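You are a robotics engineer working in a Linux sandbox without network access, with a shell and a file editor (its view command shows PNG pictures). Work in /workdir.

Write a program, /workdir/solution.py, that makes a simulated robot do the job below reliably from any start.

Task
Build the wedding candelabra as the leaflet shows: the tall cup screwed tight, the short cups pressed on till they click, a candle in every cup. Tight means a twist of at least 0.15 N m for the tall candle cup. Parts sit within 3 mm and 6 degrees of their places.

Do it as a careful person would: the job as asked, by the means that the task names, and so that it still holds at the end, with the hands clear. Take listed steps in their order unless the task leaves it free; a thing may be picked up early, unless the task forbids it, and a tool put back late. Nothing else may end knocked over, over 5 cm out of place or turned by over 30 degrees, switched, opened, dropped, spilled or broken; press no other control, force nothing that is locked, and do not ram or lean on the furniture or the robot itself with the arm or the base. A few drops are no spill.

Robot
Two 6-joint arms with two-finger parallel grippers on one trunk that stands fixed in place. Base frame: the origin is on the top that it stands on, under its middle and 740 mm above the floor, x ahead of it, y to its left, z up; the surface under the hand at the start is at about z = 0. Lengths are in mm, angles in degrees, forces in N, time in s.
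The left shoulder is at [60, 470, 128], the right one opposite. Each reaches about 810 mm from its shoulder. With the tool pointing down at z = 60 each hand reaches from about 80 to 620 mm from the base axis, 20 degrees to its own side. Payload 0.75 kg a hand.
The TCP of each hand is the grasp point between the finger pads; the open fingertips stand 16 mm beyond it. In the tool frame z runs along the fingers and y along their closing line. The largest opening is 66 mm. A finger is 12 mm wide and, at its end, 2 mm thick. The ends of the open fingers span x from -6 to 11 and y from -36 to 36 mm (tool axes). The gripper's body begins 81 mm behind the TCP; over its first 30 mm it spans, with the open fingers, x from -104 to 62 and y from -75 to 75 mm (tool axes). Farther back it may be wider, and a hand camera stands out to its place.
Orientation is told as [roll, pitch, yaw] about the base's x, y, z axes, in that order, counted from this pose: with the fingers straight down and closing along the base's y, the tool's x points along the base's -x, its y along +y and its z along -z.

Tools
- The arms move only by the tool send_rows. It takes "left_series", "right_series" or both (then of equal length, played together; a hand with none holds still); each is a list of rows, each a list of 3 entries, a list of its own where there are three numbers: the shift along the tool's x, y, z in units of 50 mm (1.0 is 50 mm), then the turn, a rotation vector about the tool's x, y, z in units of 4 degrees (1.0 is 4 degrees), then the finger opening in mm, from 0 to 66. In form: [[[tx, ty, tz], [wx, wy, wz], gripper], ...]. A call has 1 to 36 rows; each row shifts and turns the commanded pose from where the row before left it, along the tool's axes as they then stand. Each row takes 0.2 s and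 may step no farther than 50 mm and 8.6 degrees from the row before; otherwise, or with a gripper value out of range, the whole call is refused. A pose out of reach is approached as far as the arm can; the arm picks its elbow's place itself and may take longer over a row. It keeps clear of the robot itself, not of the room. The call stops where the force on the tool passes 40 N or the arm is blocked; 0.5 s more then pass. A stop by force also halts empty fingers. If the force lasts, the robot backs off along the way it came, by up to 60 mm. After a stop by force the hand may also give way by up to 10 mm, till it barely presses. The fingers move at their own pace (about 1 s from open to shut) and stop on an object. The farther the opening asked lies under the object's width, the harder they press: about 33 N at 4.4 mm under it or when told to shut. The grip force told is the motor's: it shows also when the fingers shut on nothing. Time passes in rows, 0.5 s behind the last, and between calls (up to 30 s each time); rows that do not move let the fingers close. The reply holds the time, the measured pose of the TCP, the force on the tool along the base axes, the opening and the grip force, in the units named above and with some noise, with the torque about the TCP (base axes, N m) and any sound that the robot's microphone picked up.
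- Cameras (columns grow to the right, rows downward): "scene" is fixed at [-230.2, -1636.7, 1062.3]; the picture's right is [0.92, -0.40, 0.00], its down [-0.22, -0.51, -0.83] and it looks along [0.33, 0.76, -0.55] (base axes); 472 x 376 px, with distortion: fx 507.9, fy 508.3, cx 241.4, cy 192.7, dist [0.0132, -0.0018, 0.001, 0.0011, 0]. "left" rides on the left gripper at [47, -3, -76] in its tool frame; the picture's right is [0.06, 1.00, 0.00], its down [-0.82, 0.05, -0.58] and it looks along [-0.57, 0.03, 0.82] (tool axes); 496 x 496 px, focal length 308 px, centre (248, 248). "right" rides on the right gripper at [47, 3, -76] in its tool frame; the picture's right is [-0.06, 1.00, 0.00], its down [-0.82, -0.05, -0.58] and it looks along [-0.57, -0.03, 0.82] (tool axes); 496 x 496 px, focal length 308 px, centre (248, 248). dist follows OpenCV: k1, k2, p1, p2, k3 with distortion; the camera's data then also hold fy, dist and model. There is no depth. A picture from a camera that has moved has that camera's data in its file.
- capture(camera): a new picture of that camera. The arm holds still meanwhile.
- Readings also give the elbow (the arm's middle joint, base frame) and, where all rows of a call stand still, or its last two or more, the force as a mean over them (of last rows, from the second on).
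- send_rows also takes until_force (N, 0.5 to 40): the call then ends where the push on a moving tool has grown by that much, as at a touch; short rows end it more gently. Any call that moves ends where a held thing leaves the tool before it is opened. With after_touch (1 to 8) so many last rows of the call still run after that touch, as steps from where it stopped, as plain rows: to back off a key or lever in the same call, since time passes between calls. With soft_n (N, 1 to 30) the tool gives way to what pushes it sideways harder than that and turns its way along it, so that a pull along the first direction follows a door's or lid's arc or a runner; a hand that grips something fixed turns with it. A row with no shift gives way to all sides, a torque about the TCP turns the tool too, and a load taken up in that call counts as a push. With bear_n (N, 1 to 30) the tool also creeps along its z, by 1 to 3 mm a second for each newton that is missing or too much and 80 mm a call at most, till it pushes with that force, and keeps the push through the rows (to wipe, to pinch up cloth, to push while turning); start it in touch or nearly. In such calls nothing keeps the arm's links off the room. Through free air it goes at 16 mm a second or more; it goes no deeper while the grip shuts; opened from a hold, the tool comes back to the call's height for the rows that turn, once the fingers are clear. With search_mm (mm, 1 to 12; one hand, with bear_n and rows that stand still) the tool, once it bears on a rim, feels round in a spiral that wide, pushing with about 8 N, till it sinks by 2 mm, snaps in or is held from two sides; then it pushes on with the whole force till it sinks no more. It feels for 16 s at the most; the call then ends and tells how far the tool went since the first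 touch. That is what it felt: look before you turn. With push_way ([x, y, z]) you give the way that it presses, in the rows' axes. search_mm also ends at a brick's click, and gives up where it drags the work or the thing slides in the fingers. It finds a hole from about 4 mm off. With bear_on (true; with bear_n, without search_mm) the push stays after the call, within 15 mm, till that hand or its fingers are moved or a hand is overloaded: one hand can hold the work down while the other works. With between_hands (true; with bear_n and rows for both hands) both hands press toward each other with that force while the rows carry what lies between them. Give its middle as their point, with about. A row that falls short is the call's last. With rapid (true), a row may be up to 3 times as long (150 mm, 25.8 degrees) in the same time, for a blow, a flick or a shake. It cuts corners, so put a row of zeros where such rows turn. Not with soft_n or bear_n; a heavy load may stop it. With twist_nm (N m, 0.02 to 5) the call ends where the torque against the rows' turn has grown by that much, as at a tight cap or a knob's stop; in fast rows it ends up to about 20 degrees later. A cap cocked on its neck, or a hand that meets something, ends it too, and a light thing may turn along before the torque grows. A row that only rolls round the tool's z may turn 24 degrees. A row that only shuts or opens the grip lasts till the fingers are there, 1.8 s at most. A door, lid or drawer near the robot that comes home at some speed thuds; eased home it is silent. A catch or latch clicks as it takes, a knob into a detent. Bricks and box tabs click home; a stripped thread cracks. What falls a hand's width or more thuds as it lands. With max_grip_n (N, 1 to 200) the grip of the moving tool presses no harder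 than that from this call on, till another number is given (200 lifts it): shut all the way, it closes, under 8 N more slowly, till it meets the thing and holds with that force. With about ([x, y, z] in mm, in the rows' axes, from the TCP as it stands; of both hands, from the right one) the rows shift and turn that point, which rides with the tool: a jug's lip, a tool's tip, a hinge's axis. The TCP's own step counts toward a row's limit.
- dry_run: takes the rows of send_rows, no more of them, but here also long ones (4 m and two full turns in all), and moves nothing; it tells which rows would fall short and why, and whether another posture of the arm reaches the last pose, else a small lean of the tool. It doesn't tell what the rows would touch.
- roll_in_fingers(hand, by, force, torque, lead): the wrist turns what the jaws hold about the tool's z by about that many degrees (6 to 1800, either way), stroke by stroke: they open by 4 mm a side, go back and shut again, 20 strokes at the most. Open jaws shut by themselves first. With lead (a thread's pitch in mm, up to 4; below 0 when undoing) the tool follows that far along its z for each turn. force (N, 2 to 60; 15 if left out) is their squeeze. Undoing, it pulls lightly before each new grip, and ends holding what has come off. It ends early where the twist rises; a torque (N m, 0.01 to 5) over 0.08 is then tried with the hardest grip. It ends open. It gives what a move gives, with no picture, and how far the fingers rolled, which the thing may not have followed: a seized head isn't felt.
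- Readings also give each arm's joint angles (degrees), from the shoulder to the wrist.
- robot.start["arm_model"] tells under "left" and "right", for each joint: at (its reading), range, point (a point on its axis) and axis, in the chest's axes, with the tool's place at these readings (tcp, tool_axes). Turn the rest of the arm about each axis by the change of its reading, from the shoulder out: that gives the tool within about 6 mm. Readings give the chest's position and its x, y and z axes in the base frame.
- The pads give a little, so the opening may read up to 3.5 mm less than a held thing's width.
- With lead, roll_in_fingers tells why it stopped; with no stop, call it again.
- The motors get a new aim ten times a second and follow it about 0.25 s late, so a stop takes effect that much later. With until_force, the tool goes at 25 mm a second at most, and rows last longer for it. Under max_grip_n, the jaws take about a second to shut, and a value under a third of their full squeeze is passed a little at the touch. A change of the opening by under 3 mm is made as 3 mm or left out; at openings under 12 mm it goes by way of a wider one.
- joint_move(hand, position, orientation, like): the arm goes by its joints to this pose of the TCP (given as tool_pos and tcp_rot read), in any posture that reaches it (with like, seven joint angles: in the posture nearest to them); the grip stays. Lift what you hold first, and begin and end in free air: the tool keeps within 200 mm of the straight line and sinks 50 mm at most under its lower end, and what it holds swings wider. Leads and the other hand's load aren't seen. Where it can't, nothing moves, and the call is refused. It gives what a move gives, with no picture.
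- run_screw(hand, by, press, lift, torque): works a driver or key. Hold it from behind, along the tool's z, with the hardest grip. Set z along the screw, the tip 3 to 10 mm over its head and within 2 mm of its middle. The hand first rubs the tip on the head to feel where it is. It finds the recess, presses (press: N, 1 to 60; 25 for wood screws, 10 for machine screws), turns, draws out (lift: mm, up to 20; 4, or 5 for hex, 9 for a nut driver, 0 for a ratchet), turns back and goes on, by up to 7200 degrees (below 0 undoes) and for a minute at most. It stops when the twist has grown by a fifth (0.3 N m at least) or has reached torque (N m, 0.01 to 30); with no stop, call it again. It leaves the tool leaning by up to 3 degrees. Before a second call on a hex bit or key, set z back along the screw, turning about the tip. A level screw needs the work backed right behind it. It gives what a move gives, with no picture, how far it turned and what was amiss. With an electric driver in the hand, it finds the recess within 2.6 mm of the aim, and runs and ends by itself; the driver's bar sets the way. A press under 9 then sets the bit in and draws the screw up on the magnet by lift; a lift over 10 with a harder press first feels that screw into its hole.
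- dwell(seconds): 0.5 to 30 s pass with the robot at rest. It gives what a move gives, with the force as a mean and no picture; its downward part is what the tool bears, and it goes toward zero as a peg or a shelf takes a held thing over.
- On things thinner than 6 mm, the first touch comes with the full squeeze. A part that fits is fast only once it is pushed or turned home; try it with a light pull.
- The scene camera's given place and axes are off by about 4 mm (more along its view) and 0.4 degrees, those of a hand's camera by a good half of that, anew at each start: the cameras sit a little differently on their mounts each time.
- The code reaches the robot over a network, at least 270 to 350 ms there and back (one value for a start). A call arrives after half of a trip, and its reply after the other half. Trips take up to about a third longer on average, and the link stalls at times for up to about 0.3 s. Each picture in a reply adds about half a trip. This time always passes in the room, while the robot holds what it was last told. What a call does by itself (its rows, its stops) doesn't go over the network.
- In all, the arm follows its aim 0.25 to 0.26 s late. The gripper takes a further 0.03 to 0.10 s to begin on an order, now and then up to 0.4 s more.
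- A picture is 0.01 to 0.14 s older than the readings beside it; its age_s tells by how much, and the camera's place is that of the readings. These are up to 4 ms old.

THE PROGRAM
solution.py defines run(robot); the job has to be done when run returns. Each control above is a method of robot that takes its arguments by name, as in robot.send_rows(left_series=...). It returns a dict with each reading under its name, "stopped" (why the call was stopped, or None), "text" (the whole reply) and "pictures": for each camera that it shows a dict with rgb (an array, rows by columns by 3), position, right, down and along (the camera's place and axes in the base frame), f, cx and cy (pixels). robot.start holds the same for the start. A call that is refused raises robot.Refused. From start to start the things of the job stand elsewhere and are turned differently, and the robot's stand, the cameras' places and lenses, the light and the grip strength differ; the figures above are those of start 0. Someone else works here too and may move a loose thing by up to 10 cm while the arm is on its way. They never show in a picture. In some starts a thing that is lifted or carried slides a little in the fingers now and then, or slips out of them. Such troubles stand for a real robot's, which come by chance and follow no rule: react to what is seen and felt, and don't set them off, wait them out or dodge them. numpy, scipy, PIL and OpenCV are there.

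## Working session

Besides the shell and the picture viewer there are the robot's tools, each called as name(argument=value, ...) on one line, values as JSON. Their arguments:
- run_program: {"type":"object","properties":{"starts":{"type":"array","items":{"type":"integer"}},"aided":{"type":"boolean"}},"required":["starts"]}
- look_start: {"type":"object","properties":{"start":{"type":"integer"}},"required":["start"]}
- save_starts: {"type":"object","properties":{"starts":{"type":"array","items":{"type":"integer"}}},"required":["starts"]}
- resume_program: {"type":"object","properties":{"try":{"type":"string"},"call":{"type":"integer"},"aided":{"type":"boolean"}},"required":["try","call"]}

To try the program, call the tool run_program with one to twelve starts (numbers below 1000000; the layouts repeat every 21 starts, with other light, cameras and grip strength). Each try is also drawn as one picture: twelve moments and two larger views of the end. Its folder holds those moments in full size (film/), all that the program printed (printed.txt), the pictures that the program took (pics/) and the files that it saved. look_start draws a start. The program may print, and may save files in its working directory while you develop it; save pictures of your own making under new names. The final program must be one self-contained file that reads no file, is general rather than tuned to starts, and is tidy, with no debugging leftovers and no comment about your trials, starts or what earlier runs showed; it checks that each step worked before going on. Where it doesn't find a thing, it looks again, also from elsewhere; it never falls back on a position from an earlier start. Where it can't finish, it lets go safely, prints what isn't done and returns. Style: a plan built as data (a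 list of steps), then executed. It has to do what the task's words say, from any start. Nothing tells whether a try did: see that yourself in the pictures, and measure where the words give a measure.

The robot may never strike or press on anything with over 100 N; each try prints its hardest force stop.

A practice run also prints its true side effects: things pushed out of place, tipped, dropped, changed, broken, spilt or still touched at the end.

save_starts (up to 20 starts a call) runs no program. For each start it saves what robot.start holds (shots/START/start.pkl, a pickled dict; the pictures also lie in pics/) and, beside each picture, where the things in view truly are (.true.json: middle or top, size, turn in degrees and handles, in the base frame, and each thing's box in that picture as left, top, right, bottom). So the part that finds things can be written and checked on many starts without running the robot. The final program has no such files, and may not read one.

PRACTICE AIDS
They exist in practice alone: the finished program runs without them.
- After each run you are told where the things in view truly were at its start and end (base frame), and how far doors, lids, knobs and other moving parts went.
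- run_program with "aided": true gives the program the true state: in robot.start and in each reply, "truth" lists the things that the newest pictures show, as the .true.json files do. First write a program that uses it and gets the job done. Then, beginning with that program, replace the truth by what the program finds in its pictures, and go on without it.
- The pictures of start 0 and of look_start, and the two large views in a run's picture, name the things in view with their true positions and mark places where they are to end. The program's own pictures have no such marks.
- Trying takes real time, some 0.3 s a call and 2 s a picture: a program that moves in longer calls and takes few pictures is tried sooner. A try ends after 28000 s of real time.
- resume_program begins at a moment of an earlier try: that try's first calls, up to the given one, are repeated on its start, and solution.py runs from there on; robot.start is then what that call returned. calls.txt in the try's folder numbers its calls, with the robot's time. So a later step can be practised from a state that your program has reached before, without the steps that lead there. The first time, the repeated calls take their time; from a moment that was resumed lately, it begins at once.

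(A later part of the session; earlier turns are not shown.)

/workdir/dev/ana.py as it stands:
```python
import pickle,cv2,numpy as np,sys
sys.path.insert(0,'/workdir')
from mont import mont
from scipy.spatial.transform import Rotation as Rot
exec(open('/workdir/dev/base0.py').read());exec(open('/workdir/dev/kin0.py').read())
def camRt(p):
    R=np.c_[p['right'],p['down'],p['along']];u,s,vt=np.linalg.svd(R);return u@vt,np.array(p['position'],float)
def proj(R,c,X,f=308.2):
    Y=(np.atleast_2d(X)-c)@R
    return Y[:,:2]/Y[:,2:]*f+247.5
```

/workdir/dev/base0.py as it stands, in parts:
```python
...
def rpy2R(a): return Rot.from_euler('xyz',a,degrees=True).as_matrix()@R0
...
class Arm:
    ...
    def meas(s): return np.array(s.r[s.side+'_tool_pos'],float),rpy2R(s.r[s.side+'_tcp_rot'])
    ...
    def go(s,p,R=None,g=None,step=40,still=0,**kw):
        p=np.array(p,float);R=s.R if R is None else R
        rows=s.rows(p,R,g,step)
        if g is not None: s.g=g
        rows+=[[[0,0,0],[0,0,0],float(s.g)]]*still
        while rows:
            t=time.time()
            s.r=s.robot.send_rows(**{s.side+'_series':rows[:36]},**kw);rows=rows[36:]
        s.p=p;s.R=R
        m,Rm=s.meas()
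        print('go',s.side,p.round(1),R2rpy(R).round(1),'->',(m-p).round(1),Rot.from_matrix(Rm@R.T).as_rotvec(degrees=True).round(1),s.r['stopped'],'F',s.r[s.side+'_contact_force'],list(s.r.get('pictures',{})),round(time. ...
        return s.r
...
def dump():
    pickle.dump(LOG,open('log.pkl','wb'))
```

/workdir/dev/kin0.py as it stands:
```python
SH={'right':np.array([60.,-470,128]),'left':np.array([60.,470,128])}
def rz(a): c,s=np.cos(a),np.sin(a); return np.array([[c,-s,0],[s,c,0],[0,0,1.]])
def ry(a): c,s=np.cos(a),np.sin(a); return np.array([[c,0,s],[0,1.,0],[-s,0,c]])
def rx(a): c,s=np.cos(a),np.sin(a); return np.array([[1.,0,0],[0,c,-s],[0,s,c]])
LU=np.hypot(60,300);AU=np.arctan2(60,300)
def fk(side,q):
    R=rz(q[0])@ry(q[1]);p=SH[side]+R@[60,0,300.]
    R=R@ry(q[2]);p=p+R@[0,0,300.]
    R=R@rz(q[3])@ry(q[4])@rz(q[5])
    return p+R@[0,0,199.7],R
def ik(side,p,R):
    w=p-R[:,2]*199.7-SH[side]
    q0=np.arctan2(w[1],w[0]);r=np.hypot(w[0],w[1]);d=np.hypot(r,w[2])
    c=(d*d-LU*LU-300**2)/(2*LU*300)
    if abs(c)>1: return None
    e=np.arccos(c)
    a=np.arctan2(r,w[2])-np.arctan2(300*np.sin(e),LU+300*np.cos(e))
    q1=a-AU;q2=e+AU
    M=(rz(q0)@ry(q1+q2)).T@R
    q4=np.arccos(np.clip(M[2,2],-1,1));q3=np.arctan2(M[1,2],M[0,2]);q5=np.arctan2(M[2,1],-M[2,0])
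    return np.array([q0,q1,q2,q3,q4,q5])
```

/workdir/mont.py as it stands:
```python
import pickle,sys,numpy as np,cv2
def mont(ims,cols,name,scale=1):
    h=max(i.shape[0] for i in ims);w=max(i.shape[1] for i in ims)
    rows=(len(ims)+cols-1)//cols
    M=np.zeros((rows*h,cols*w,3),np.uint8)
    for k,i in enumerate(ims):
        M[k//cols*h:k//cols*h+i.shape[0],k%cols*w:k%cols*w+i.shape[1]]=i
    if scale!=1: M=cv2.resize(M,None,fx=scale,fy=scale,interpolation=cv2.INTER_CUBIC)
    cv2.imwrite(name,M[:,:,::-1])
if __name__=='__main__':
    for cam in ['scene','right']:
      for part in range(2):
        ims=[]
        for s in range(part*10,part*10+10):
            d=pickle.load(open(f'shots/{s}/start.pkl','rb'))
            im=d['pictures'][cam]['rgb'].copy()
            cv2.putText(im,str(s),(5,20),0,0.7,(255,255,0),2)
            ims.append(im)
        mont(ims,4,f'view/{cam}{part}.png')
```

View /workdir/view/a.png

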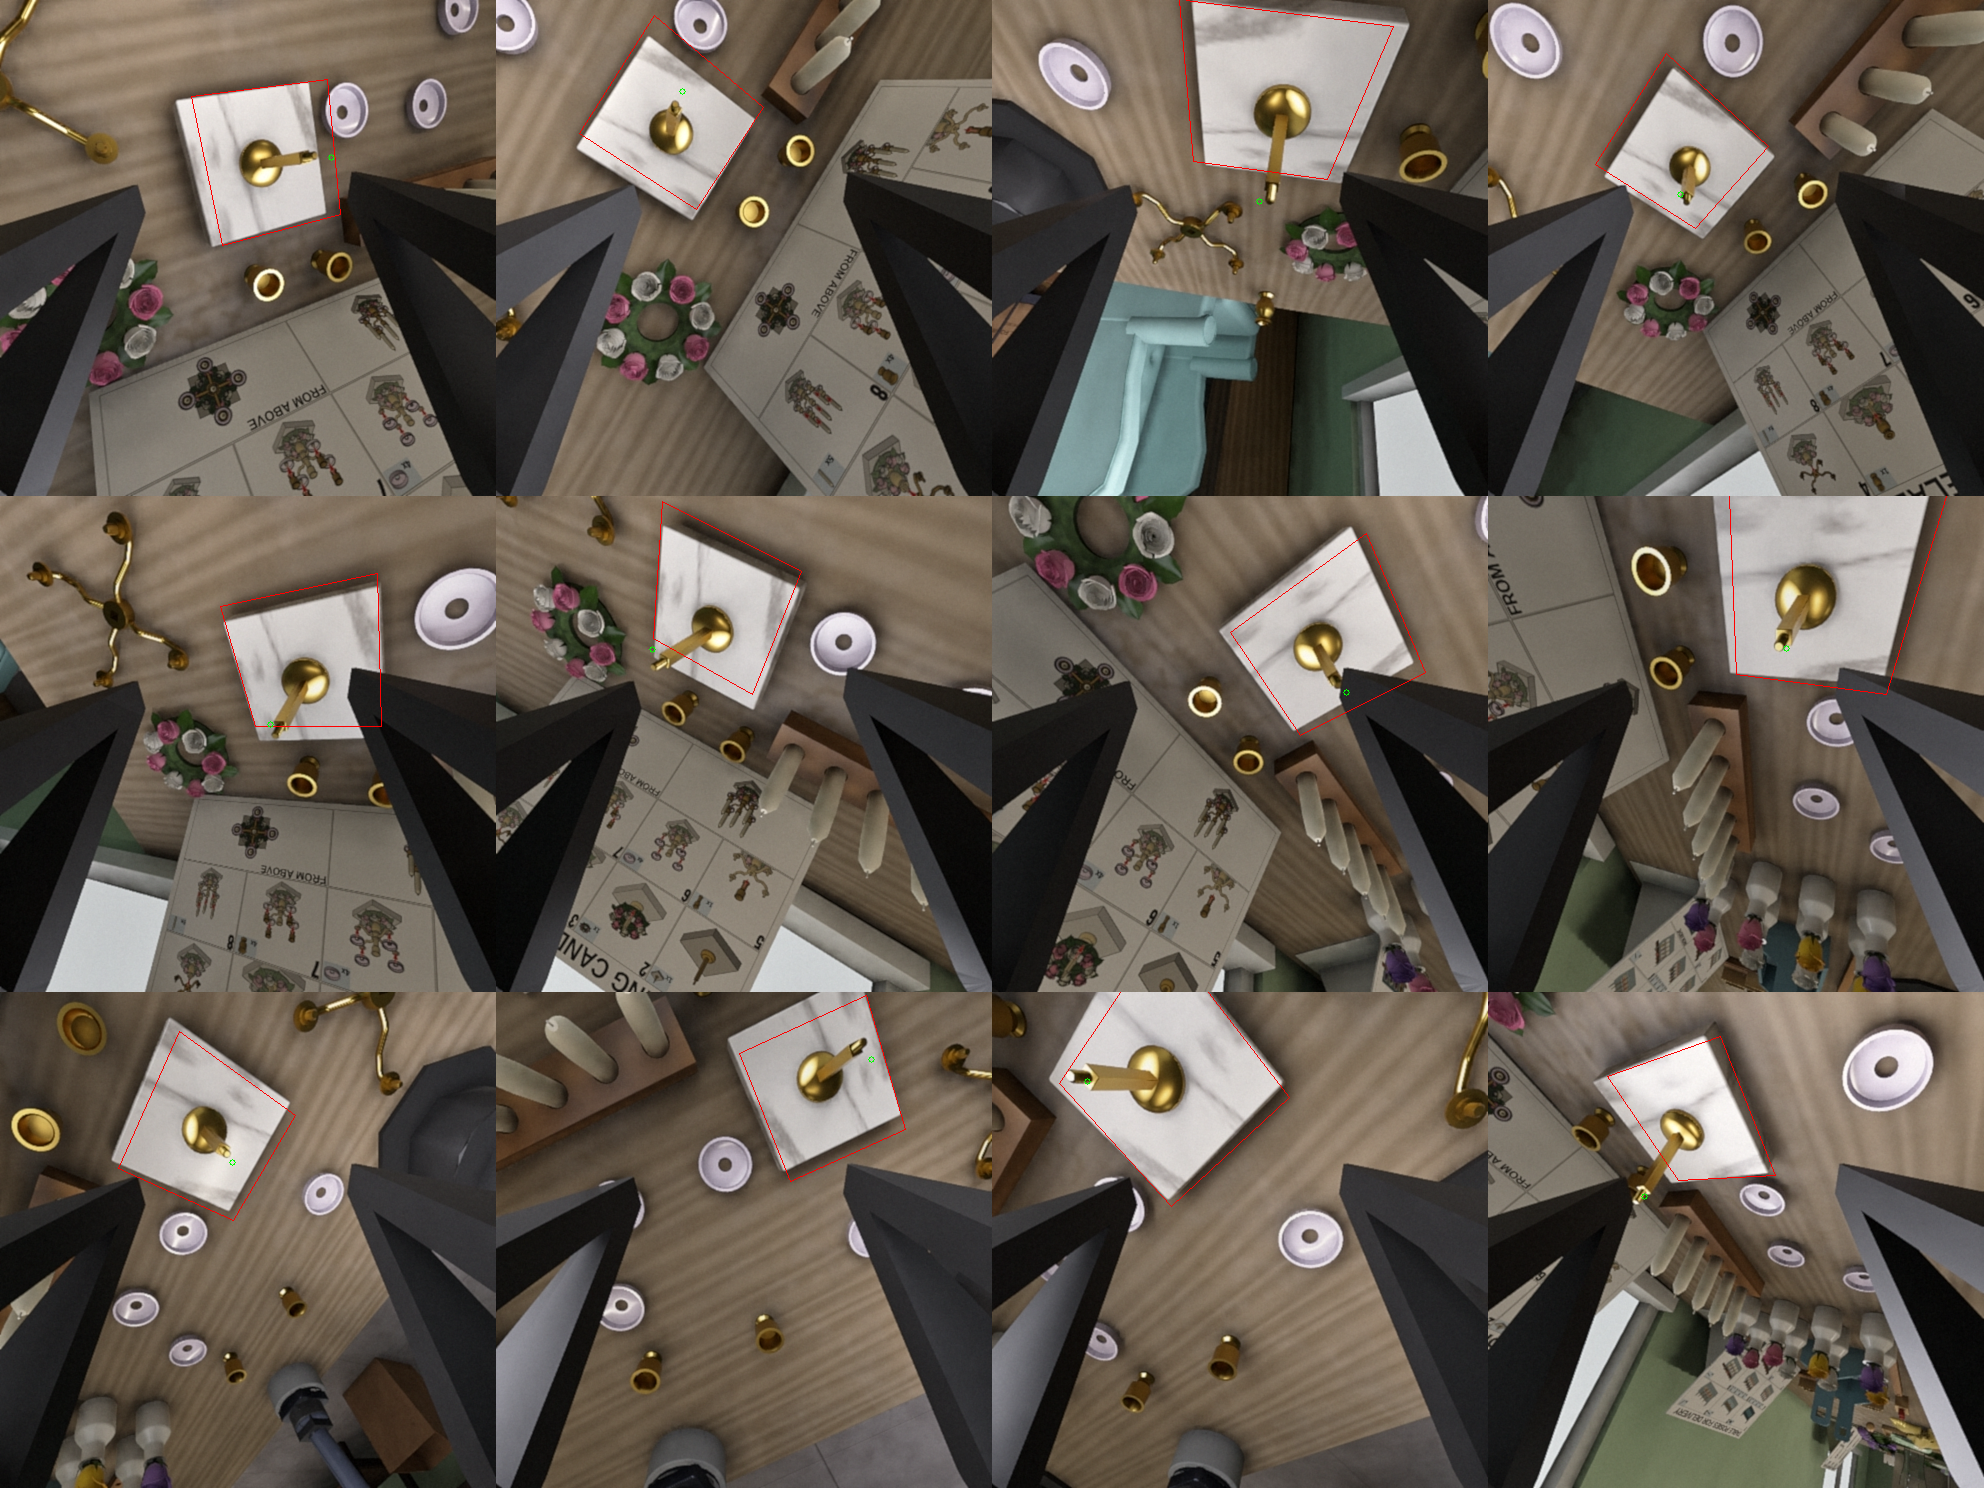

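```bash
cd /workdir; cat > dev/truepose.py <<'E'
exec(open('/workdir/dev/ana.py').read())
from scipy.optimize import least_squares
from scipy.ndimage import map_coordinates
def fingermask():
    m=np.zeros((496,496),np.uint8)
    cv2.fillPoly(m,[np.array([[0,205],[150,172],[162,215],[50,496],[0,496]]),np.array([[496,205],[345,160],[330,205],[440,496],[496,496]])],1);return m
FM=fingermask()
def square(x,y,yaw,h,s=65,n=16):
    t=np.linspace(-.9,.9,n)*s;P=[];N=[]
    for k in range(4):
        R=rz(np.radians(yaw+90*k));P.append(np.c_[np.full(n,s),t,np.full(n,h)]@R.T+[x,y,0]);N.append(np.tile(R[:,1],(n,1)))
    return np.vstack(P),np.vstack(N)
def circle(x,y,z,r,n=32):
    a=np.arange(n)*2*np.pi/n
    return np.c_[x+r*np.cos(a),y+r*np.sin(a),np.full(n,z)],np.c_[-np.sin(a),np.cos(a),0*a]
def measure(g,R,c,P,T,w):
    u=proj(R,c,P);t=proj(R,c,P+T*.1)-u;t/=np.linalg.norm(t,axis=1)[:,None];n=np.c_[-t[:,1],t[:,0]]
    s=np.arange(-w-1,w+1.01,.5)
    pts=u[:,None]+n[:,None]*s[None,:,None]
    pr=map_coordinates(g,[pts[...,1],pts[...,0]],order=1,mode='nearest')
    d=-(pr[:,2:]-pr[:,:-2]);k=d[:,1:-1].argmax(1)+1;i=np.arange(len(k))
    a,b,cc=d[i,k-1],d[i,k],d[i,k+1];off=s[1:-1][k]+.5*.5*(a-cc)/np.minimum(a-2*b+cc,-1e-6)
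    m=u+n*off[:,None];ui=np.clip(np.int32(m),0,495)
    ok=(b>12)&(m.min(1)>4)&(m.max(1)<491)&(FM[ui[:,1],ui[:,0]]==0)&(np.abs(off)<w)&(((P-c)@R)[:,2]>50)
    return m,n,ok
def solve(run,side='right'):
    L=[l for l in pickle.load(open(run+'/log.pkl','rb')) if l[1]==side]
    th=L[0][2]['truth'];pl=[t for t in th if t['name']=='marble plinth'][0]
    circ=[(t['centre'][0],t['centre'][1],0) for t in th if t['name']=='drip dish']
    shape=np.array([22.,65,13,27]) # plinth h, half, dish z, dish r
    pos=np.array([c[:2] for c in circ]);out=[]
    def model(shape,pos):
        a=[square(*pl['centre'][:2],pl['yaw'],shape[0],shape[1])]+[circle(*p,shape[2],shape[3]) for p in pos]
        return np.vstack([b[0] for b in a]),np.vstack([b[1] for b in a])
    P,T=model(shape,pos);cams=[];G=[]
    for l in L:
        p=l[2]['pictures'][side];R,c=camRt(p);g=cv2.GaussianBlur(p['rgb'][...,2].astype(np.float32),(0,0),.6);G.append(g)
        u=proj(R,c,square(*pl['centre'][:2],pl['yaw'],22)[0]);m=np.zeros((496,496),np.float32);cv2.fillConvexPoly(m,cv2.convexHull(np.int32(u)),1)
        m=m*2-cv2.dilate(m,np.ones((15,15)))*1.0
        wh=(g>np.percentile(g,97)*.7).astype(np.float32)-.5
        wh[FM>0]=0
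        sc=cv2.matchTemplate(np.pad(wh,40),m,cv2.TM_CCORR);k=np.unravel_index(sc.argmax(),sc.shape);dy,dx=k[0]-40,k[1]-40
        u0=u.mean(0)-247.5;a=np.r_[u0,308.2];b=np.r_[u0+[dx,dy],308.2];a/=np.linalg.norm(a);b/=np.linalg.norm(b)
        cams.append([R@Rot.from_rotvec(np.cross(b,a)).as_matrix(),c,R,c])
    def pose(k,x): return Rot.from_rotvec(x[:3]/300).as_matrix()@cams[k][0],cams[k][1]+x[3:]
    for it,w in enumerate([10,8,6,4,3,2,2]):
        P,T=model(shape,pos);M=[measure(G[k],*cams[k][:2],P,T,w) for k in range(len(L))]
        def res(k,x,P):
            R,c=pose(k,x);m,n,ok=M[k]
            return np.r_[((proj(R,c,P[ok])-m[ok])*n[ok]).sum(1),(c-cams[k][3])/(5 if it<2 else 30)]
        for k in range(len(L)):
            r=least_squares(lambda x:res(k,x,P),np.zeros(6),loss='cauchy',f_scale=w/6);cams[k][:2]=pose(k,r.x)
        if it>=3:
            n=len(L);K=4+pos.size
            x=np.zeros(6*n+K)
            def allres(x):
                P,_=model(shape+x[:4],pos+x[4:K].reshape(-1,2))
                return np.concatenate([res(k,x[K+6*k:K+6*k+6],P) for k in range(n)]+[(pos+x[4:K].reshape(-1,2)-np.array(circ)[:,:2]).ravel()*5,[(shape[2]+x[2]-13)*50]])
            ln=[M[k][2].sum()+3 for k in range(n)];S=np.zeros((sum(ln)+pos.size+1,len(x)),bool);S[:,:K]=1;o=0
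            for k in range(n): S[o:o+ln[k],K+6*k:K+6*k+6]=1;o+=ln[k]
            r=least_squares(allres,x,jac_sparsity=S,loss='soft_l1',f_scale=.3,max_nfev=15,diff_step=None,tr_options=dict(atol=1e-10,btol=1e-10))
            shape=shape+r.x[:4];pos=pos+r.x[4:K].reshape(-1,2)
            for k in range(n): cams[k][:2]=pose(k,r.x[K+6*k:K+6*k+6])
    P,T=model(shape,pos)
    print(run,shape.round(2),(pos-np.array(circ)[:,:2]).round(1).tolist(),np.median(np.abs(r.fun)))
    for k,l in enumerate(L):
        J=np.array([(res(k,e*1e-3,P)-res(k,e*0,P))/1e-3 for e in np.eye(6)]).T;rr=res(k,np.zeros(6),P);J=J[np.abs(rr)<1]
        out.append(dict(R=cams[k][0],c=cams[k][1],Rn=cams[k][2],cn=cams[k][3],H=J.T@J,text=l[3],pc=l[4],Rc=l[5],med=np.median(np.abs(rr)),n=len(J)))
    pickle.dump(out,open(run+'/true_%s.pkl'%side,'wb'));return out
if __name__=='__main__':
    for run in sys.argv[1:]: solve(run)
E
time python3 dev/truepose.py runs/004_start0 runs/004_start4 runs/004_start8
cat > dev/show.py <<'E'
exec(open('/workdir/dev/ana.py').read())
import re
np.set_printoptions(suppress=True,linewidth=200)
def get(t,k): return np.array(eval(re.search(k+r': (.*)',t).group(1)))
o=pickle.load(open(sys.argv[1]+'/true_right.pkl','rb'))
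for d in o[:int(sys.argv[2])]:
    q=np.delete(get(d['text'],'right_joint angles'),2);p=get(d['text'],'right_tool_pos');Rt=rpy2R(get(d['text'],'right_tcp_rot'))
    dR=d['R']@d['Rn'].T;pt=d['c']+dR@(p-d['cn']);e=Rot.from_matrix(dR).as_rotvec(degrees=True)
    dq=np.degrees(ik('right',pt,dR@Rt)-ik('right',p,Rt))
    print(q.round(0),'dtcp',(pt-p).round(1),'rot',e.round(1),'dq',dq.round(1),d['n'],round(d['med'],2))
E
python3 dev/show.py runs/004_start0 50
```

```text
runs/004_start0 [23.43 64.82 13.   27.38] [[-0.2, -0.0], [0.1, -0.7], [-0.1, 0.2], [-0.2, -0.2]] 0.10684702507277509
runs/004_start4 [23.16 64.67 13.   27.19] [[-0.2, 0.6], [0.0, 0.4], [-0.4, 0.0], [-0.1, -0.1]] 0.10502603255171324
runs/004_start8 [23.72 65.07 13.   27.67] [[-1.2, -0.5], [-0.4, -0.6], [-0.0, 0.5], [-0.7, -0.0]] 0.11461618307394777
[ -4.   3.  94.  20. 104.   1.] dtcp [3.8 2.7 3.4] rot [ 2.6  1.2 -1.2] dq [-0.9  1.2 -1.3  2.6  1.4  0.5] 148 0.08
[ 43.  -6.  88. -12. 104.  53.] dtcp [ 0.5 -3.3 -2.6] rot [ 1.4  2.6 -1.3] dq [-2.2  0.4 -0.2  2.7  0.6 -0.8] 96 0.07
[ 42.   5.  89. -16. 101.  65.] dtcp [ 1.3 -1.4 -3.4] rot [ 0.6  2.5 -2. ] dq [-1.6  1.3 -1.2  2.2  1.4 -0.1] 67 0.07
[ 39.  19.  64. -10. 117.  70.] dtcp [ 1.3 -2.7 -2.1] rot [ 1.   2.3 -1.3] dq [-1.5  0.8 -0.8  2.2  1.2 -0.1] 79 0.08
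[-2.  0. 86. 28. 97. 49.] dtcp [ 3.2 -0.7  1.8] rot [ 3.   1.2 -0.6] dq [-1.5  1.2 -0.7  3.   1.2 -0.2] 96 0.08
[ 35.  -2.  82.   1. 100.  93.] dtcp [ 1.3 -2.6 -1.4] rot [ 1.5  2.5 -1. ] dq [-2.   0.7 -0.5  2.7  1.  -0.5] 131 0.09
[ 6. -2. 94. 22. 88. 74.] dtcp [2.8 0.  1.5] rot [ 2.7  1.5 -1. ] dq [-1.5  1.  -0.7  2.8  1.1 -0.1] 101 0.1
[  5. -14. 105.  20.  78.  84.] dtcp [2.6 0.3 0.6] rot [ 2.8  1.4 -1. ] dq [-1.7  1.  -0.5  2.9  0.9 -0.4] 89 0.08
[ 44.  14.  82. -14. 104. 124.] dtcp [ 0.1 -4.9 -1.5] rot [ 1.1  2.3 -2. ] dq [-1.8  0.3 -0.2  2.3  0.9 -0.3] 90 0.07
[ 41. -28. 124.  -8.  64. 115.] dtcp [ 0.7 -3.2 -3.8] rot [ 1.4  2.5 -1.8] dq [-2.6  0.5 -0.   3.2  0.4 -1.3] 100 0.09
[ 51.  17.  66. -15. 108. 112.] dtcp [ 1.5 -5.9 -2.1] rot [ 0.9  2.5 -1.4] dq [-1.9  0.1  0.   2.5  0.7 -0.3] 118 0.1
[ 2. -8. 93. 23. 95. 60.] dtcp [ 4.3 -0.   0.9] rot [ 2.9  1.7 -0.7] dq [-1.7  1.5 -1.   3.   1.3 -0.3] 122 0.08
[36. -6. 88. -0. 92. 82.] dtcp [ 1.6 -2.7 -1.7] rot [ 1.6  2.7 -1.1] dq [-2.2  0.7 -0.5  2.9  1.  -0.7] 118 0.12
[32.  1. 87.  2. 99. 68.] dtcp [ 1.3 -3.6 -0.5] rot [ 2.1  2.4 -1.3] dq [-2.3  0.5 -0.2  3.   0.8 -0.9] 116 0.12
[ 10. -16. 100.   7.  96.  40.] dtcp [ 2.2  2.2 -0.5] rot [ 2.4  1.7 -1. ] dq [-1.5  1.2 -0.7  2.7  0.9 -0.2] 84 0.07
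[ 24.  28.  59.   2. 115.  42.] dtcp [ 0.2 -1.3  0.1] rot [ 1.5  1.8 -1.3] dq [-1.1  0.7 -0.8  2.2  1.1  0.4] 73 0.1
[ 47.  -1.  97. -14. 102.  58.] dtcp [-0.4 -3.2 -2.8] rot [ 0.9  2.4 -1.9] dq [-1.9  0.4 -0.1  2.3  0.6 -0.4] 78 0.1
[-11. -13. 116.  18.  83. -12.] dtcp [6.6 3.6 2.5] rot [ 2.9  1.3 -1.4] dq [-0.8  2.  -1.7  2.6  1.5  0.6] 90 0.1
[  9.  -5. 102.   5.  88.   2.] dtcp [3.2 2.3 0.1] rot [ 2.4  2.  -1.6] dq [-1.3  1.6 -1.6  2.6  1.6  0.1] 90 0.17
[ 42.   9.  70. -19. 118.  19.] dtcp [ 2.6 -3.8 -3. ] rot [ 1.3  2.8 -1.3] dq [-2.1  0.9 -0.9  2.6  1.  -0.8] 92 0.06
[ 62.   1.  94. -23.  98.  39.] dtcp [ 0.1 -3.7 -4.5] rot [ 0.   2.5 -2.1] dq [-1.6  0.6 -0.3  2.2  0.8 -0.1] 94 0.08
[ 68. -24. 119. -26.  81.  42.] dtcp [-0.1 -2.6 -5.2] rot [-0.3  2.6 -2.3] dq [-1.9  1.  -0.5  2.3  0.8 -0.1] 94 0.07
[ 42.  -2.  98. -12.  96.   0.] dtcp [-1.4 -0.4 -2.7] rot [ 0.8  2.4 -1.9] dq [-1.3  0.8 -0.5  2.3  1.   0.2] 85 0.08
[ 53.   2.  97. -14.  97.   2.] dtcp [-1.4 -2.4 -3.3] rot [ 0.3  2.4 -2.1] dq [-1.4  0.6 -0.2  2.2  0.9  0.1] 122 0.08
[ 17.  -6.  95.  -6.  89. -41.] dtcp [-0.6  0.2 -3.1] rot [ 2.5  1.8 -1.5] dq [-1.7  0.7 -0.3  2.9  0.7 -0.2] 62 0.07
[ 31. -18. 108.  -2.  92. -35.] dtcp [-1.7  2.6 -1.4] rot [ 1.2  2.3 -1.5] dq [-1.1  0.9 -0.5  2.3  1.   0.4] 164 0.11
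[ 21. -45. 134.  10.  69. -54.] dtcp [ 0.   4.2 -0.1] rot [ 1.9  2.3 -1.2] dq [-1.3  1.2 -0.5  2.6  0.8  0.1] 143 0.17
[ 38.  12.  77. -20. 104. -49.] dtcp [-2.1 -2.  -4. ] rot [ 1.1  2.1 -1.7] dq [-1.2  0.4 -0.1  2.2  0.8  0.3] 130 0.09
[ 28. -19. 117.  -8.  63. -61.] dtcp [-0.4  0.8 -4.1] rot [ 1.6  2.2 -1.9] dq [-1.1  1.  -0.5  2.3  0.8  0.4] 96 0.09
[  -2.    7.   85.   17.  101. -103.] dtcp [-0.4  2.2  2.7] rot [ 2.5  1.  -1.2] dq [-1.   0.4 -0.3  2.6  1.   0.5] 187 0.22
[   1.   10.   83.   11.  109. -110.] dtcp [-1.   1.9  2.3] rot [ 2.4  1.2 -1.3] dq [-1.   0.4 -0.3  2.5  1.1  0.4] 180 0.2
[   6.  -14.  108.   18.   77. -113.] dtcp [-0.   3.2  1. ] rot [ 2.4  1.4 -1.2] dq [-0.9  0.5 -0.3  2.5  0.8  0.5] 164 0.13
[  28.   12.   71.  -10.  113. -101.] dtcp [-3.5 -0.8 -1.5] rot [ 1.5  1.8 -1.2] dq [-1.  -0.   0.3  2.3  0.7  0.4] 173 0.12
[  23.  -23.  120.   -2.   64. -114.] dtcp [-1.2  0.7 -3.5] rot [ 1.9  2.  -1.7] dq [-1.2  0.6 -0.1  2.5  0.6  0.2] 156 0.11
[  35.   -1.   83.  -10.   96. -110.] dtcp [-4.3 -1.9 -3.5] rot [ 1.5  1.8 -1.2] dq [-1.1 -0.4  0.9  2.2  0.3  0.4] 141 0.1
[  32.  -12.   96.   -8.   96. -121.] dtcp [-2.8 -1.  -3.1] rot [ 1.6  2.2 -1.3] dq [-1.6  0.2  0.2  2.5  0.6 -0.1] 107 0.08
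[  58.    1.   86.  -24.   93. -103.] dtcp [-2.3 -5.1 -5.5] rot [ 0.3  2.3 -1.7] dq [-1.2 -0.   0.6  2.1  0.6  0.3] 107 0.07
[  20.  -30.  128.    7.   53. -157.] dtcp [-0.2 -0.2 -3. ] rot [ 2.3  1.9 -1.6] dq [-1.7  0.5  0.1  3.   0.5 -0.6] 123 0.1
[  18.   17.   73.   -1.  110. -155.] dtcp [-1.9 -1.5  0.9] rot [ 1.9  1.6 -1.4] dq [-1.3  0.2 -0.3  2.3  1.   0.1] 115 0.09
[  14.   10.   75.    1.  105. -141.] dtcp [-2.  -0.4  0.1] rot [ 2.1  1.5 -1.1] dq [-1.2  0.2 -0.1  2.4  0.9  0.1] 109 0.1
[  33.  -34.  130.   -9.   69. -106.] dtcp [-3.3  0.1 -3.9] rot [ 1.5  2.1 -1.9] dq [-1.4  0.4  0.2  2.3  0.5  0.2] 90 0.13
[ 34.  16.  77.  -9.  97. -89.] dtcp [-3.  -1.6 -2.2] rot [ 1.2  2.1 -1.7] dq [-1.1  0.2  0.1  2.3  0.8  0.4] 165 0.11
[   6.   14.   81.   15.  101. -103.] dtcp [-0.5  1.7  3.2] rot [ 2.2  1.4 -1.2] dq [-0.9  0.4 -0.6  2.4  1.2  0.5] 184 0.15
[ 20.   6.  75.  -7. 103. -74.] dtcp [-1.7  1.1 -2.3] rot [ 1.8  1.8 -1.1] dq [-1.   0.6 -0.4  2.3  0.9  0.4] 189 0.12
[ 32. -61. 144.  -5.  66. -41.] dtcp [-0.6  3.1 -3.1] rot [ 1.7  2.5 -1.2] dq [-2.8  1.2 -0.2  3.5  0.2 -1.4] 170 0.16
[  4. -31. 120.  13.  82. -59.] dtcp [1.6 4.8 1. ] rot [ 2.5  1.6 -1.1] dq [-1.   1.1 -0.7  2.5  0.9  0.4] 143 0.16
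[ -9. -11. 112.  27.  86. -63.] dtcp [3.9 3.9 4.7] rot [ 2.8  0.9 -1.3] dq [-0.8  1.  -1.   2.6  1.2  0.6] 136 0.16
[  6.  16.  71.   3. 111. -22.] dtcp [-0.1  0.5 -0.1] rot [ 2.4  1.3 -1.2] dq [-1.2  0.7 -0.6  2.6  1.   0.2] 97 0.11
[25. -9. 93. -5. 99.  8.] dtcp [ 1.6  2.  -1.8] rot [ 1.6  2.4 -1.2] dq [-1.4  1.5 -1.2  2.5  1.3 -0. ] 102 0.09
[ 38. -37. 129.  -8.  67.  38.] dtcp [ 0.7  1.3 -2.5] rot [ 1.1  2.7 -1.8] dq [-1.9  1.5 -0.9  2.7  0.9 -0.3] 111 0.14
real	0m11.105s
user	0m10.981s
sys	0m0.276s
```

```bash
cd /workdir; cat > dev/fitk.py <<'E'
exec(open('/workdir/dev/ana.py').read())
import re
from scipy.optimize import least_squares
np.set_printoptions(suppress=True,linewidth=200)
def get(t,k): return np.array(eval(re.search(k+r': (.*)',t).group(1)))
def load(run,side='right'):
    o=pickle.load(open(run+f'/true_{side}.pkl','rb'))
    Rm=[];tm=[]
    for d in o:
        p=get(d['text'],side+'_tool_pos');Rt=rpy2R(get(d['text'],side+'_tcp_rot'));Rm.append(Rt.T@d['Rn']);tm.append(Rt.T@(d['cn']-p))
    Rm=Rot.from_matrix(Rm).mean().as_matrix();sd=np.std(tm,0);tm=np.mean(tm,0)
    for d in o:
        Rt=d['Rn']@Rm.T;d['q']=ik(side,d['cn']-Rt@tm,Rt);d['qc']=ik(side,d['pc'],d['Rc'])
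        d['qr']=np.delete(get(d['text'],side+'_joint angles'),2)
    print(run,tm.round(2),sd.round(2),Rm.round(4).tolist(),np.std([np.degrees(d['q'])-d['qr'] for d in o],0).round(3),np.mean([np.degrees(d['q'])-d['qr'] for d in o],0).round(3))
    return o,Rm,tm
def grav(q):
    # lever arms (m) of the weight beyond each joint
    R=ry(q[1]);e=R@[60,0,300.];R3=ry(q[1]+q[2]);f=R3[:,2];R4=R3@rz(q[3]);t=(R4@ry(q[4]))[:,2]
    z=np.array([0,0,1.])
    w=f*300
    m2=(0.8*e/2+.8*(e+w/2)+1.0*(e+w+t*80))[0];m3=(.8*w/2+1.0*(w+t*80))[0]
    T=np.cross(t*80,-z)
    return np.array([0,m2,m3,T@f,T@R4[:,1],0])/1000
def fit(o,Rm,tm,feat,n,prior,side='right'):
    def one(x,d):
        p,R=fk(side,d['q']+np.radians(x[:6]+feat(x[12:],d)))
        Rc=R@Rot.from_rotvec(x[9:12],degrees=True).as_matrix()@Rm;c=p+R@(tm+x[6:9])
        return np.r_[Rot.from_matrix(Rc@d['R'].T).as_rotvec()*300,c-d['c']]
    for d in o:
        C=np.linalg.inv(d['H']+1e-6*np.eye(6))*.3**2+np.eye(6)*.15**2;d['W']=np.linalg.cholesky(np.linalg.inv(C)).T
    r=least_squares(lambda x:np.concatenate([d['W']@one(x,d) for d in o]+[x/np.r_[[3]*6,[3]*3,[.5]*3,prior]]),np.zeros(12+n),loss='soft_l1')
    E=np.array([one(r.x,d) for d in o])
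    # error at the plinth
    e=np.array([E[k,3:]+np.cross(E[k,:3]/300,np.array(P)-d['c']) for k,d in enumerate(o)])
    print('  cost',round(r.cost),'q',r.x[:6].round(2),'m',r.x[6:12].round(2),'x',r.x[12:].round(2),'rms at target',np.sqrt((e**2).mean(0)).round(2))
    return r.x,E
if __name__=='__main__':
  for run,P in [('runs/004_start0',[360,-330,20]),('runs/004_start4',[360,-130,20]),('runs/004_start8',[330,-211,20])]:
    o,Rm,tm=load(run)
    for k,d in enumerate(o): d['dir']=np.tanh(np.degrees(d['q']-o[max(k-1,0)]['q']));d['g']=grav(d['q']);d['lag']=np.degrees(d['qc']-d['q'])
    fit(o,Rm,tm,lambda x,d:0,0,[])
    fit(o,Rm,tm,lambda x,d:x*d['g'],6,[10]*6)
    fit(o,Rm,tm,lambda x,d:x[:6]*d['g']+x[6:]*d['dir'],12,[10]*6+[1]*6)
    fit(o,Rm,tm,lambda x,d:x[:6]*d['g']+x[6:]*d['lag'],12,[10]*6+[1]*6)
    fit(o,Rm,tm,lambda x,d:x[:6]*d['g']+x[6:]*(d['q']-[.5,0,1.6,0,1.6,0]),12,[10]*6+[1]*6)
E
time python3 dev/fitk.py
```

```text
runs/004_start0 [ 47.15   2.99 -76.27] [0.52 0.37 0.19] [[-0.0595, -0.8165, -0.5742], [0.9982, -0.0488, -0.0341], [-0.0002, -0.5752, 0.818]] [0.06  0.051 0.087 0.042 0.038 0.06 ] [ 0.069 -0.172  0.205  0.035 -0.047  0.099]
  cost 580 q [-1.45  0.47 -0.66  2.46  1.28  0.01] m [-2.13  0.42  2.3  -0.    0.11 -0.01] x [] rms at target [0.65 1.19 0.87]
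  cost 356 q [-1.43  0.89 -1.56  2.48  1.19  0.03] m [-2.08  0.6   1.61  0.01  0.14 -0.02] x [-0.   -0.59  2.23 -8.7  -3.89  0.  ] rms at target [0.52 0.68 0.33]
  cost 350 q [-1.43  0.88 -1.61  2.47  1.19  0.03] m [-2.08  0.61  1.6   0.01  0.14 -0.02] x [-0.   -0.58  2.33 -9.47 -3.91  0.   -0.01  0.01  0.01 -0.03  0.01 -0.01] rms at target [0.52 0.66 0.32]
  cost 347 q [-1.42  0.88 -1.48  2.51  1.19  0.03] m [-2.06  0.56  1.6   0.01  0.13 -0.01] x [ 0.   -0.59  2.03 -8.8  -3.66 -0.    0.01 -0.01  0.01 -0.11  0.03 -0.03] rms at target [0.52 0.63 0.32]
  cost 326 q [-1.45  1.57 -1.42  2.49  0.88  0.01] m [-1.93  0.57 -0.07  0.01  0.13 -0.01] x [-0.   -1.85  2.61 -5.08 -6.21  0.   -0.29  0.63 -0.11  0.26 -0.02 -0.01] rms at target [0.52 0.53 0.31]
runs/004_start4 [ 47.36   2.72 -76.68] [0.51 0.76 0.24] [[-0.0608, -0.8167, -0.5739], [0.9981, -0.0499, -0.0348], [-0.0002, -0.5749, 0.8182]] [0.052 0.093 0.197 0.052 0.114 0.052] [-0.03  -0.283  0.384  0.035 -0.1    0.01 ]
  cost 877 q [ 0.05  0.64 -0.62 -1.58  1.29 -2.4 ] m [-2.35 -0.81  2.71 -0.07  0.2  -0.04] x [] rms at target [1.05 1.11 1.42]
  cost 574 q [ 0.06  1.51 -0.92 -1.63  1.34 -2.38] m [-2.15 -0.39  2.02 -0.02  0.16 -0.05] x [ 0.   -1.01  0.32 -6.31  1.5   0.  ] rms at target [0.48 0.71 0.44]
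  cost 536 q [ 0.07  1.49 -0.8  -1.62  1.25 -2.39] m [-2.16 -0.57  1.43 -0.04  0.16 -0.04] x [-0.   -0.96  0.24 -5.97 -0.66 -0.   -0.08 -0.03 -0.04 -0.05 -0.04 -0.06] rms at target [0.52 0.7  0.43]
  cost 571 q [ 0.06  1.5  -0.98 -1.64  1.34 -2.38] m [-2.15 -0.38  2.02 -0.02  0.17 -0.05] x [-0.   -0.99  0.47 -5.73  1.28  0.    0.01 -0.01 -0.01 -0.09  0.01  0.01] rms at target [0.49 0.67 0.44]
  cost 500 q [ 0.29  1.52  0.49 -1.62  0.9  -2.36] m [-1.7  -0.4  -0.89 -0.    0.11 -0.04] x [-0.   -0.74 -2.22  2.84  0.39  0.   -0.67 -0.3  -0.04  0.55  0.11 -0.04] rms at target [0.46 0.51 0.45]
runs/004_start8 [ 46.85   2.62 -76.35] [0.57 0.58 0.27] [[-0.0595, -0.8167, -0.574], [0.9982, -0.0489, -0.0339], [-0.0004, -0.575, 0.8181]] [0.083 0.077 0.084 0.045 0.082 0.074] [-0.105 -0.016 -0.005  0.044 -0.027 -0.045]
  cost 349 q [ 0.68 -0.1   0.05 -1.14 -0.21 -3.05] m [ 0.18 -1.07 -1.59  0.03  0.18 -0.04] x [] rms at target [0.57 0.6  0.75]
  cost 252 q [ 0.65 -0.15  0.85 -1.13 -0.12 -3.08] m [ 0.07 -1.04 -1.05  0.04  0.22 -0.04] x [-0.    0.02 -2.1   5.55  2.93  0.  ] rms at target [0.43 0.4  0.64]
  cost 250 q [ 0.65 -0.14  0.94 -1.13 -0.13 -3.08] m [ 0.11 -1.05 -1.11  0.04  0.21 -0.04] x [-0.    0.01 -2.33  5.25  3.19 -0.   -0.01 -0.01 -0.02 -0.01 -0.01 -0.01] rms at target [0.43 0.39 0.62]
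  cost 244 q [ 0.65 -0.15  0.88 -1.12 -0.11 -3.07] m [ 0.03 -1.05 -1.02  0.04  0.23 -0.04] x [ 0.    0.02 -2.2   5.44  2.94 -0.    0.02  0.    0.02  0.08  0.01 -0.07] rms at target [0.41 0.39 0.64]
  cost 246 q [ 0.63 -1.12  1.48 -1.12 -0.06 -3.08] m [-0.01 -1.04 -0.72  0.04  0.23 -0.04] x [-0.    1.76 -3.74 -1.02  4.34  0.    0.06 -1.03  0.06 -0.49  0.01 -0.01] rms at target [0.43 0.39 0.62]
real	0m18.313s
user	0m18.444s
sys	0m0.056s
```

```bash
cd /workdir; cat > dev/lag.py <<'E'
exec(open('/workdir/dev/fitk.py').read().split("if __name__")[0])
import matplotlib; matplotlib.use('Agg'); import matplotlib.pyplot as plt
fig,ax=plt.subplots(2,3,figsize=(15,8));ax=ax.ravel()
for run,col in [('runs/004_start0','r'),('runs/004_start4','g'),('runs/004_start8','b')]:
    o,Rm,tm=load(run)
    Q=np.degrees([d['q'] for d in o]);C=np.degrees([d['qc'] for d in o]);QR=np.array([d['qr'] for d in o]);G=np.array([grav(d['q']) for d in o])
    for j in range(6):
        x=G[1:,j] if j in(1,2,3,4) else np.diff(C[:,j]);s=np.diff(C[:,j])>0
        ax[j].plot(x[s],(C-QR)[1:,j][s],col+'^');ax[j].plot(x[~s],(C-QR)[1:,j][~s],col+'v',mfc='none');ax[j].grid(True)
plt.savefig('view/a.png',dpi=80)
E
python3 dev/lag.py
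```

```text
Traceback (most recent call last):
  File "/workdir/dev/lag.py", line 2, in <module>
    import matplotlib; matplotlib.use('Agg'); import matplotlib.pyplot as plt
    ^^^^^^^^^^^^^^^^^
ModuleNotFoundError: No module named 'matplotlib'
```

View /workdir/view/a.png

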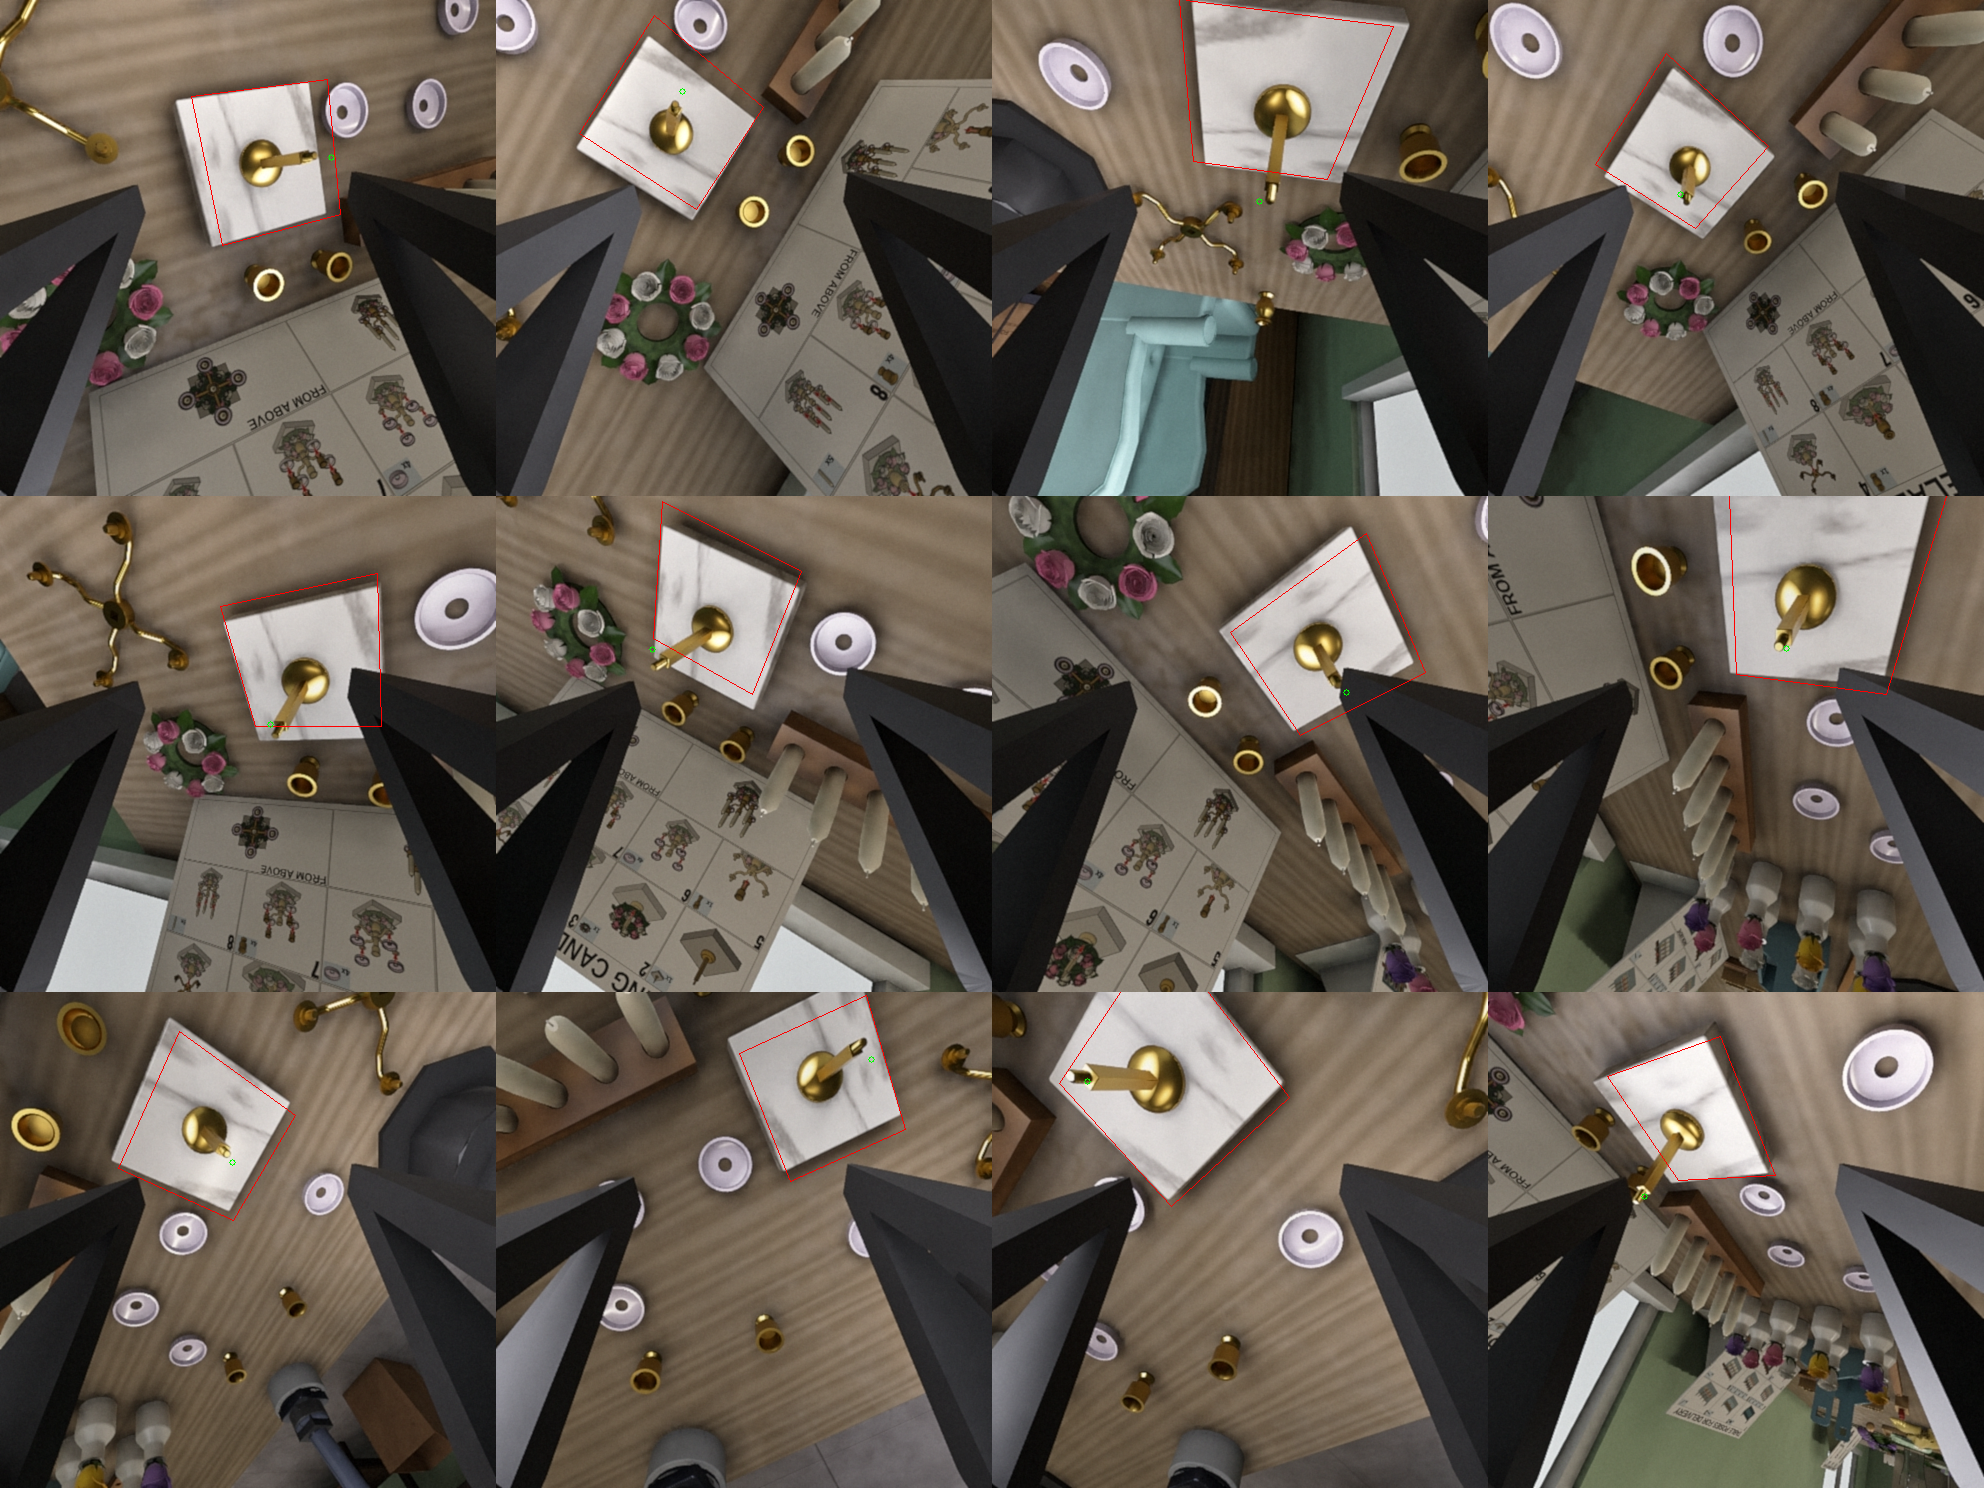

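```bash
cd /workdir; cat > dev/lag.py <<'E'
exec(open('/workdir/dev/fitk.py').read().split("if __name__")[0])
for run in ['runs/004_start0','runs/004_start4','runs/004_start8']:
    o,Rm,tm=load(run)
    Q=np.degrees([d['q'] for d in o]);C=np.degrees([d['qc'] for d in o]);QR=np.array([d['qr'] for d in o]);G=np.array([grav(d['q']) for d in o])
    for j in range(6):
        s=np.diff(C[:,j]);l=(C-QR)[1:,j];l2=(C-Q)[1:,j]
        print(j,'up',np.percentile(l[s>2],[10,50,90]).round(2),np.median(l2[s>2]).round(2),'down',np.percentile(l[s<-2],[10,50,90]).round(2),np.median(l2[s<-2]).round(2))
E
python3 dev/lag.py | cut -c1-120
```

```text
runs/004_start0 [ 47.15   2.99 -76.27] [0.52 0.37 0.19] [[-0.0595, -0.8165, -0.5742], [0.9982, -0.0488, -0.0341], [-0.00
0 up [-0.2  -0.12  0.11] -0.14 down [-0.54 -0.3  -0.16] -0.39
1 up [-0.2   0.11  0.3 ] 0.28 down [-1.79 -1.09 -0.4 ] -0.93
2 up [0.29 0.54 0.76] 0.42 down [-0.69 -0.16  0.22] -0.37
3 up [0.21 0.38 0.74] 0.36 down [-0.05  0.21  0.38] 0.18
4 up [-0.27  0.08  0.32] 0.13 down [-0.57 -0.22  0.04] -0.19
5 up [-0.13  0.11  0.25] 0.01 down [-0.73 -0.1   0.16] -0.19
runs/004_start4 [ 47.36   2.72 -76.68] [0.51 0.76 0.24] [[-0.0608, -0.8167, -0.5739], [0.9981, -0.0499, -0.0348], [-0.00
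0 up [-0.19 -0.01  0.29] 0.03 down [-0.16 -0.04  0.12] 0.01
1 up [-0.1   0.66  0.96] 0.94 down [-1.38 -0.89 -0.19] -0.64
2 up [-0.19  0.36  0.99] 0.11 down [-1.11 -0.55  0.38] -0.93
3 up [-0.36 -0.12  0.13] -0.11 down [-0.25  0.09  0.27] -0.01
4 up [-0.16  0.35  0.55] 0.38 down [-0.52 -0.12  0.29] -0.07
5 up [-0.31 -0.02  0.36] -0.02 down [-0.24  0.01  0.24] 0.01
runs/004_start8 [ 46.85   2.62 -76.35] [0.57 0.58 0.27] [[-0.0595, -0.8167, -0.574], [0.9982, -0.0489, -0.0339], [-0.000
0 up [-0.24  0.07  0.55] 0.21 down [-0.31 -0.02  0.32] 0.04
1 up [0.15 0.37 0.69] 0.42 down [-1.44 -0.76 -0.  ] -0.78
2 up [-0.2   0.33  0.72] 0.32 down [-0.69 -0.11  0.33] -0.13
3 up [-0.22 -0.1   0.16] -0.13 down [-0.3  -0.03  0.17] -0.09
4 up [-0.26  0.02  0.4 ] 0.07 down [-0.58 -0.24  0.15] -0.2
5 up [-0.21  0.16  0.53] 0.23 down [-0.37  0.08  0.37] 0.06
```

```bash
cd /workdir; sed -i "s/^        print('go'/        if 0: print('go'/" dev/base0.py; cat dev/base0.py dev/kin0.py > solution.py; cat >> solution.py <<'E'
def run(robot):
    f=open('out.txt','w');np.set_printoptions(suppress=True,linewidth=200)
    a=Arm(robot,'right');b=Arm(robot,'left')
    b.go([300,470,300])
    def rep(tag):
        m,Rm=a.meas()
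        print(tag,(m-a.p).round(1),np.degrees(ik('right',a.p,a.R)-ik('right',m,Rm)).round(2),a.r['right_contact_force'],a.r['clock'],file=f)
    def wait(n):
        for i in range(n):
            a.r=robot.dwell(seconds=1.5);rep('   dwell')
    P=np.array([340,-160,190.]);R=rpy2R([0,0,45]);q=ik('right',P,R)
    for d in ([40,40,0],[-40,-40,0],[40,-40,0],[-40,40,0],[0,0,40],[0,0,-30],[0,0,40]):
        a.go(P+d,R,still=2);a.go(P,R);rep(str(d));wait(3)
    for d in ([40,40,0],[-40,-40,0],[40,-40,0],[-40,40,0],[0,0,40],[0,0,-30]):
        a.go(P+d,R,still=2);a.go(P,R);rep(str(d))
        rows=[];p0,Ra=P,R
        amp=np.radians([.6,1.3,1.0,.6,.6,.6])
        for k,s in enumerate([1,1,-.85,-.85,.7,.7,-.55,-.55,.4,.4,-.25,-.25,.1,0]):
            p1,R1=fk('right',q+amp*s);rows+=a.rows(p1,R1,p0=p0,R0_=Ra);p0,Ra=p1,R1
        a.r=robot.send_rows(right_series=rows);rep('   dither');wait(1)
    a.go(P+[0,0,40],R,still=3);rep('top')
    for i in range(20): a.go(a.p-[0,0,3],R);rep('down')
E
```

```text
(no output)
```

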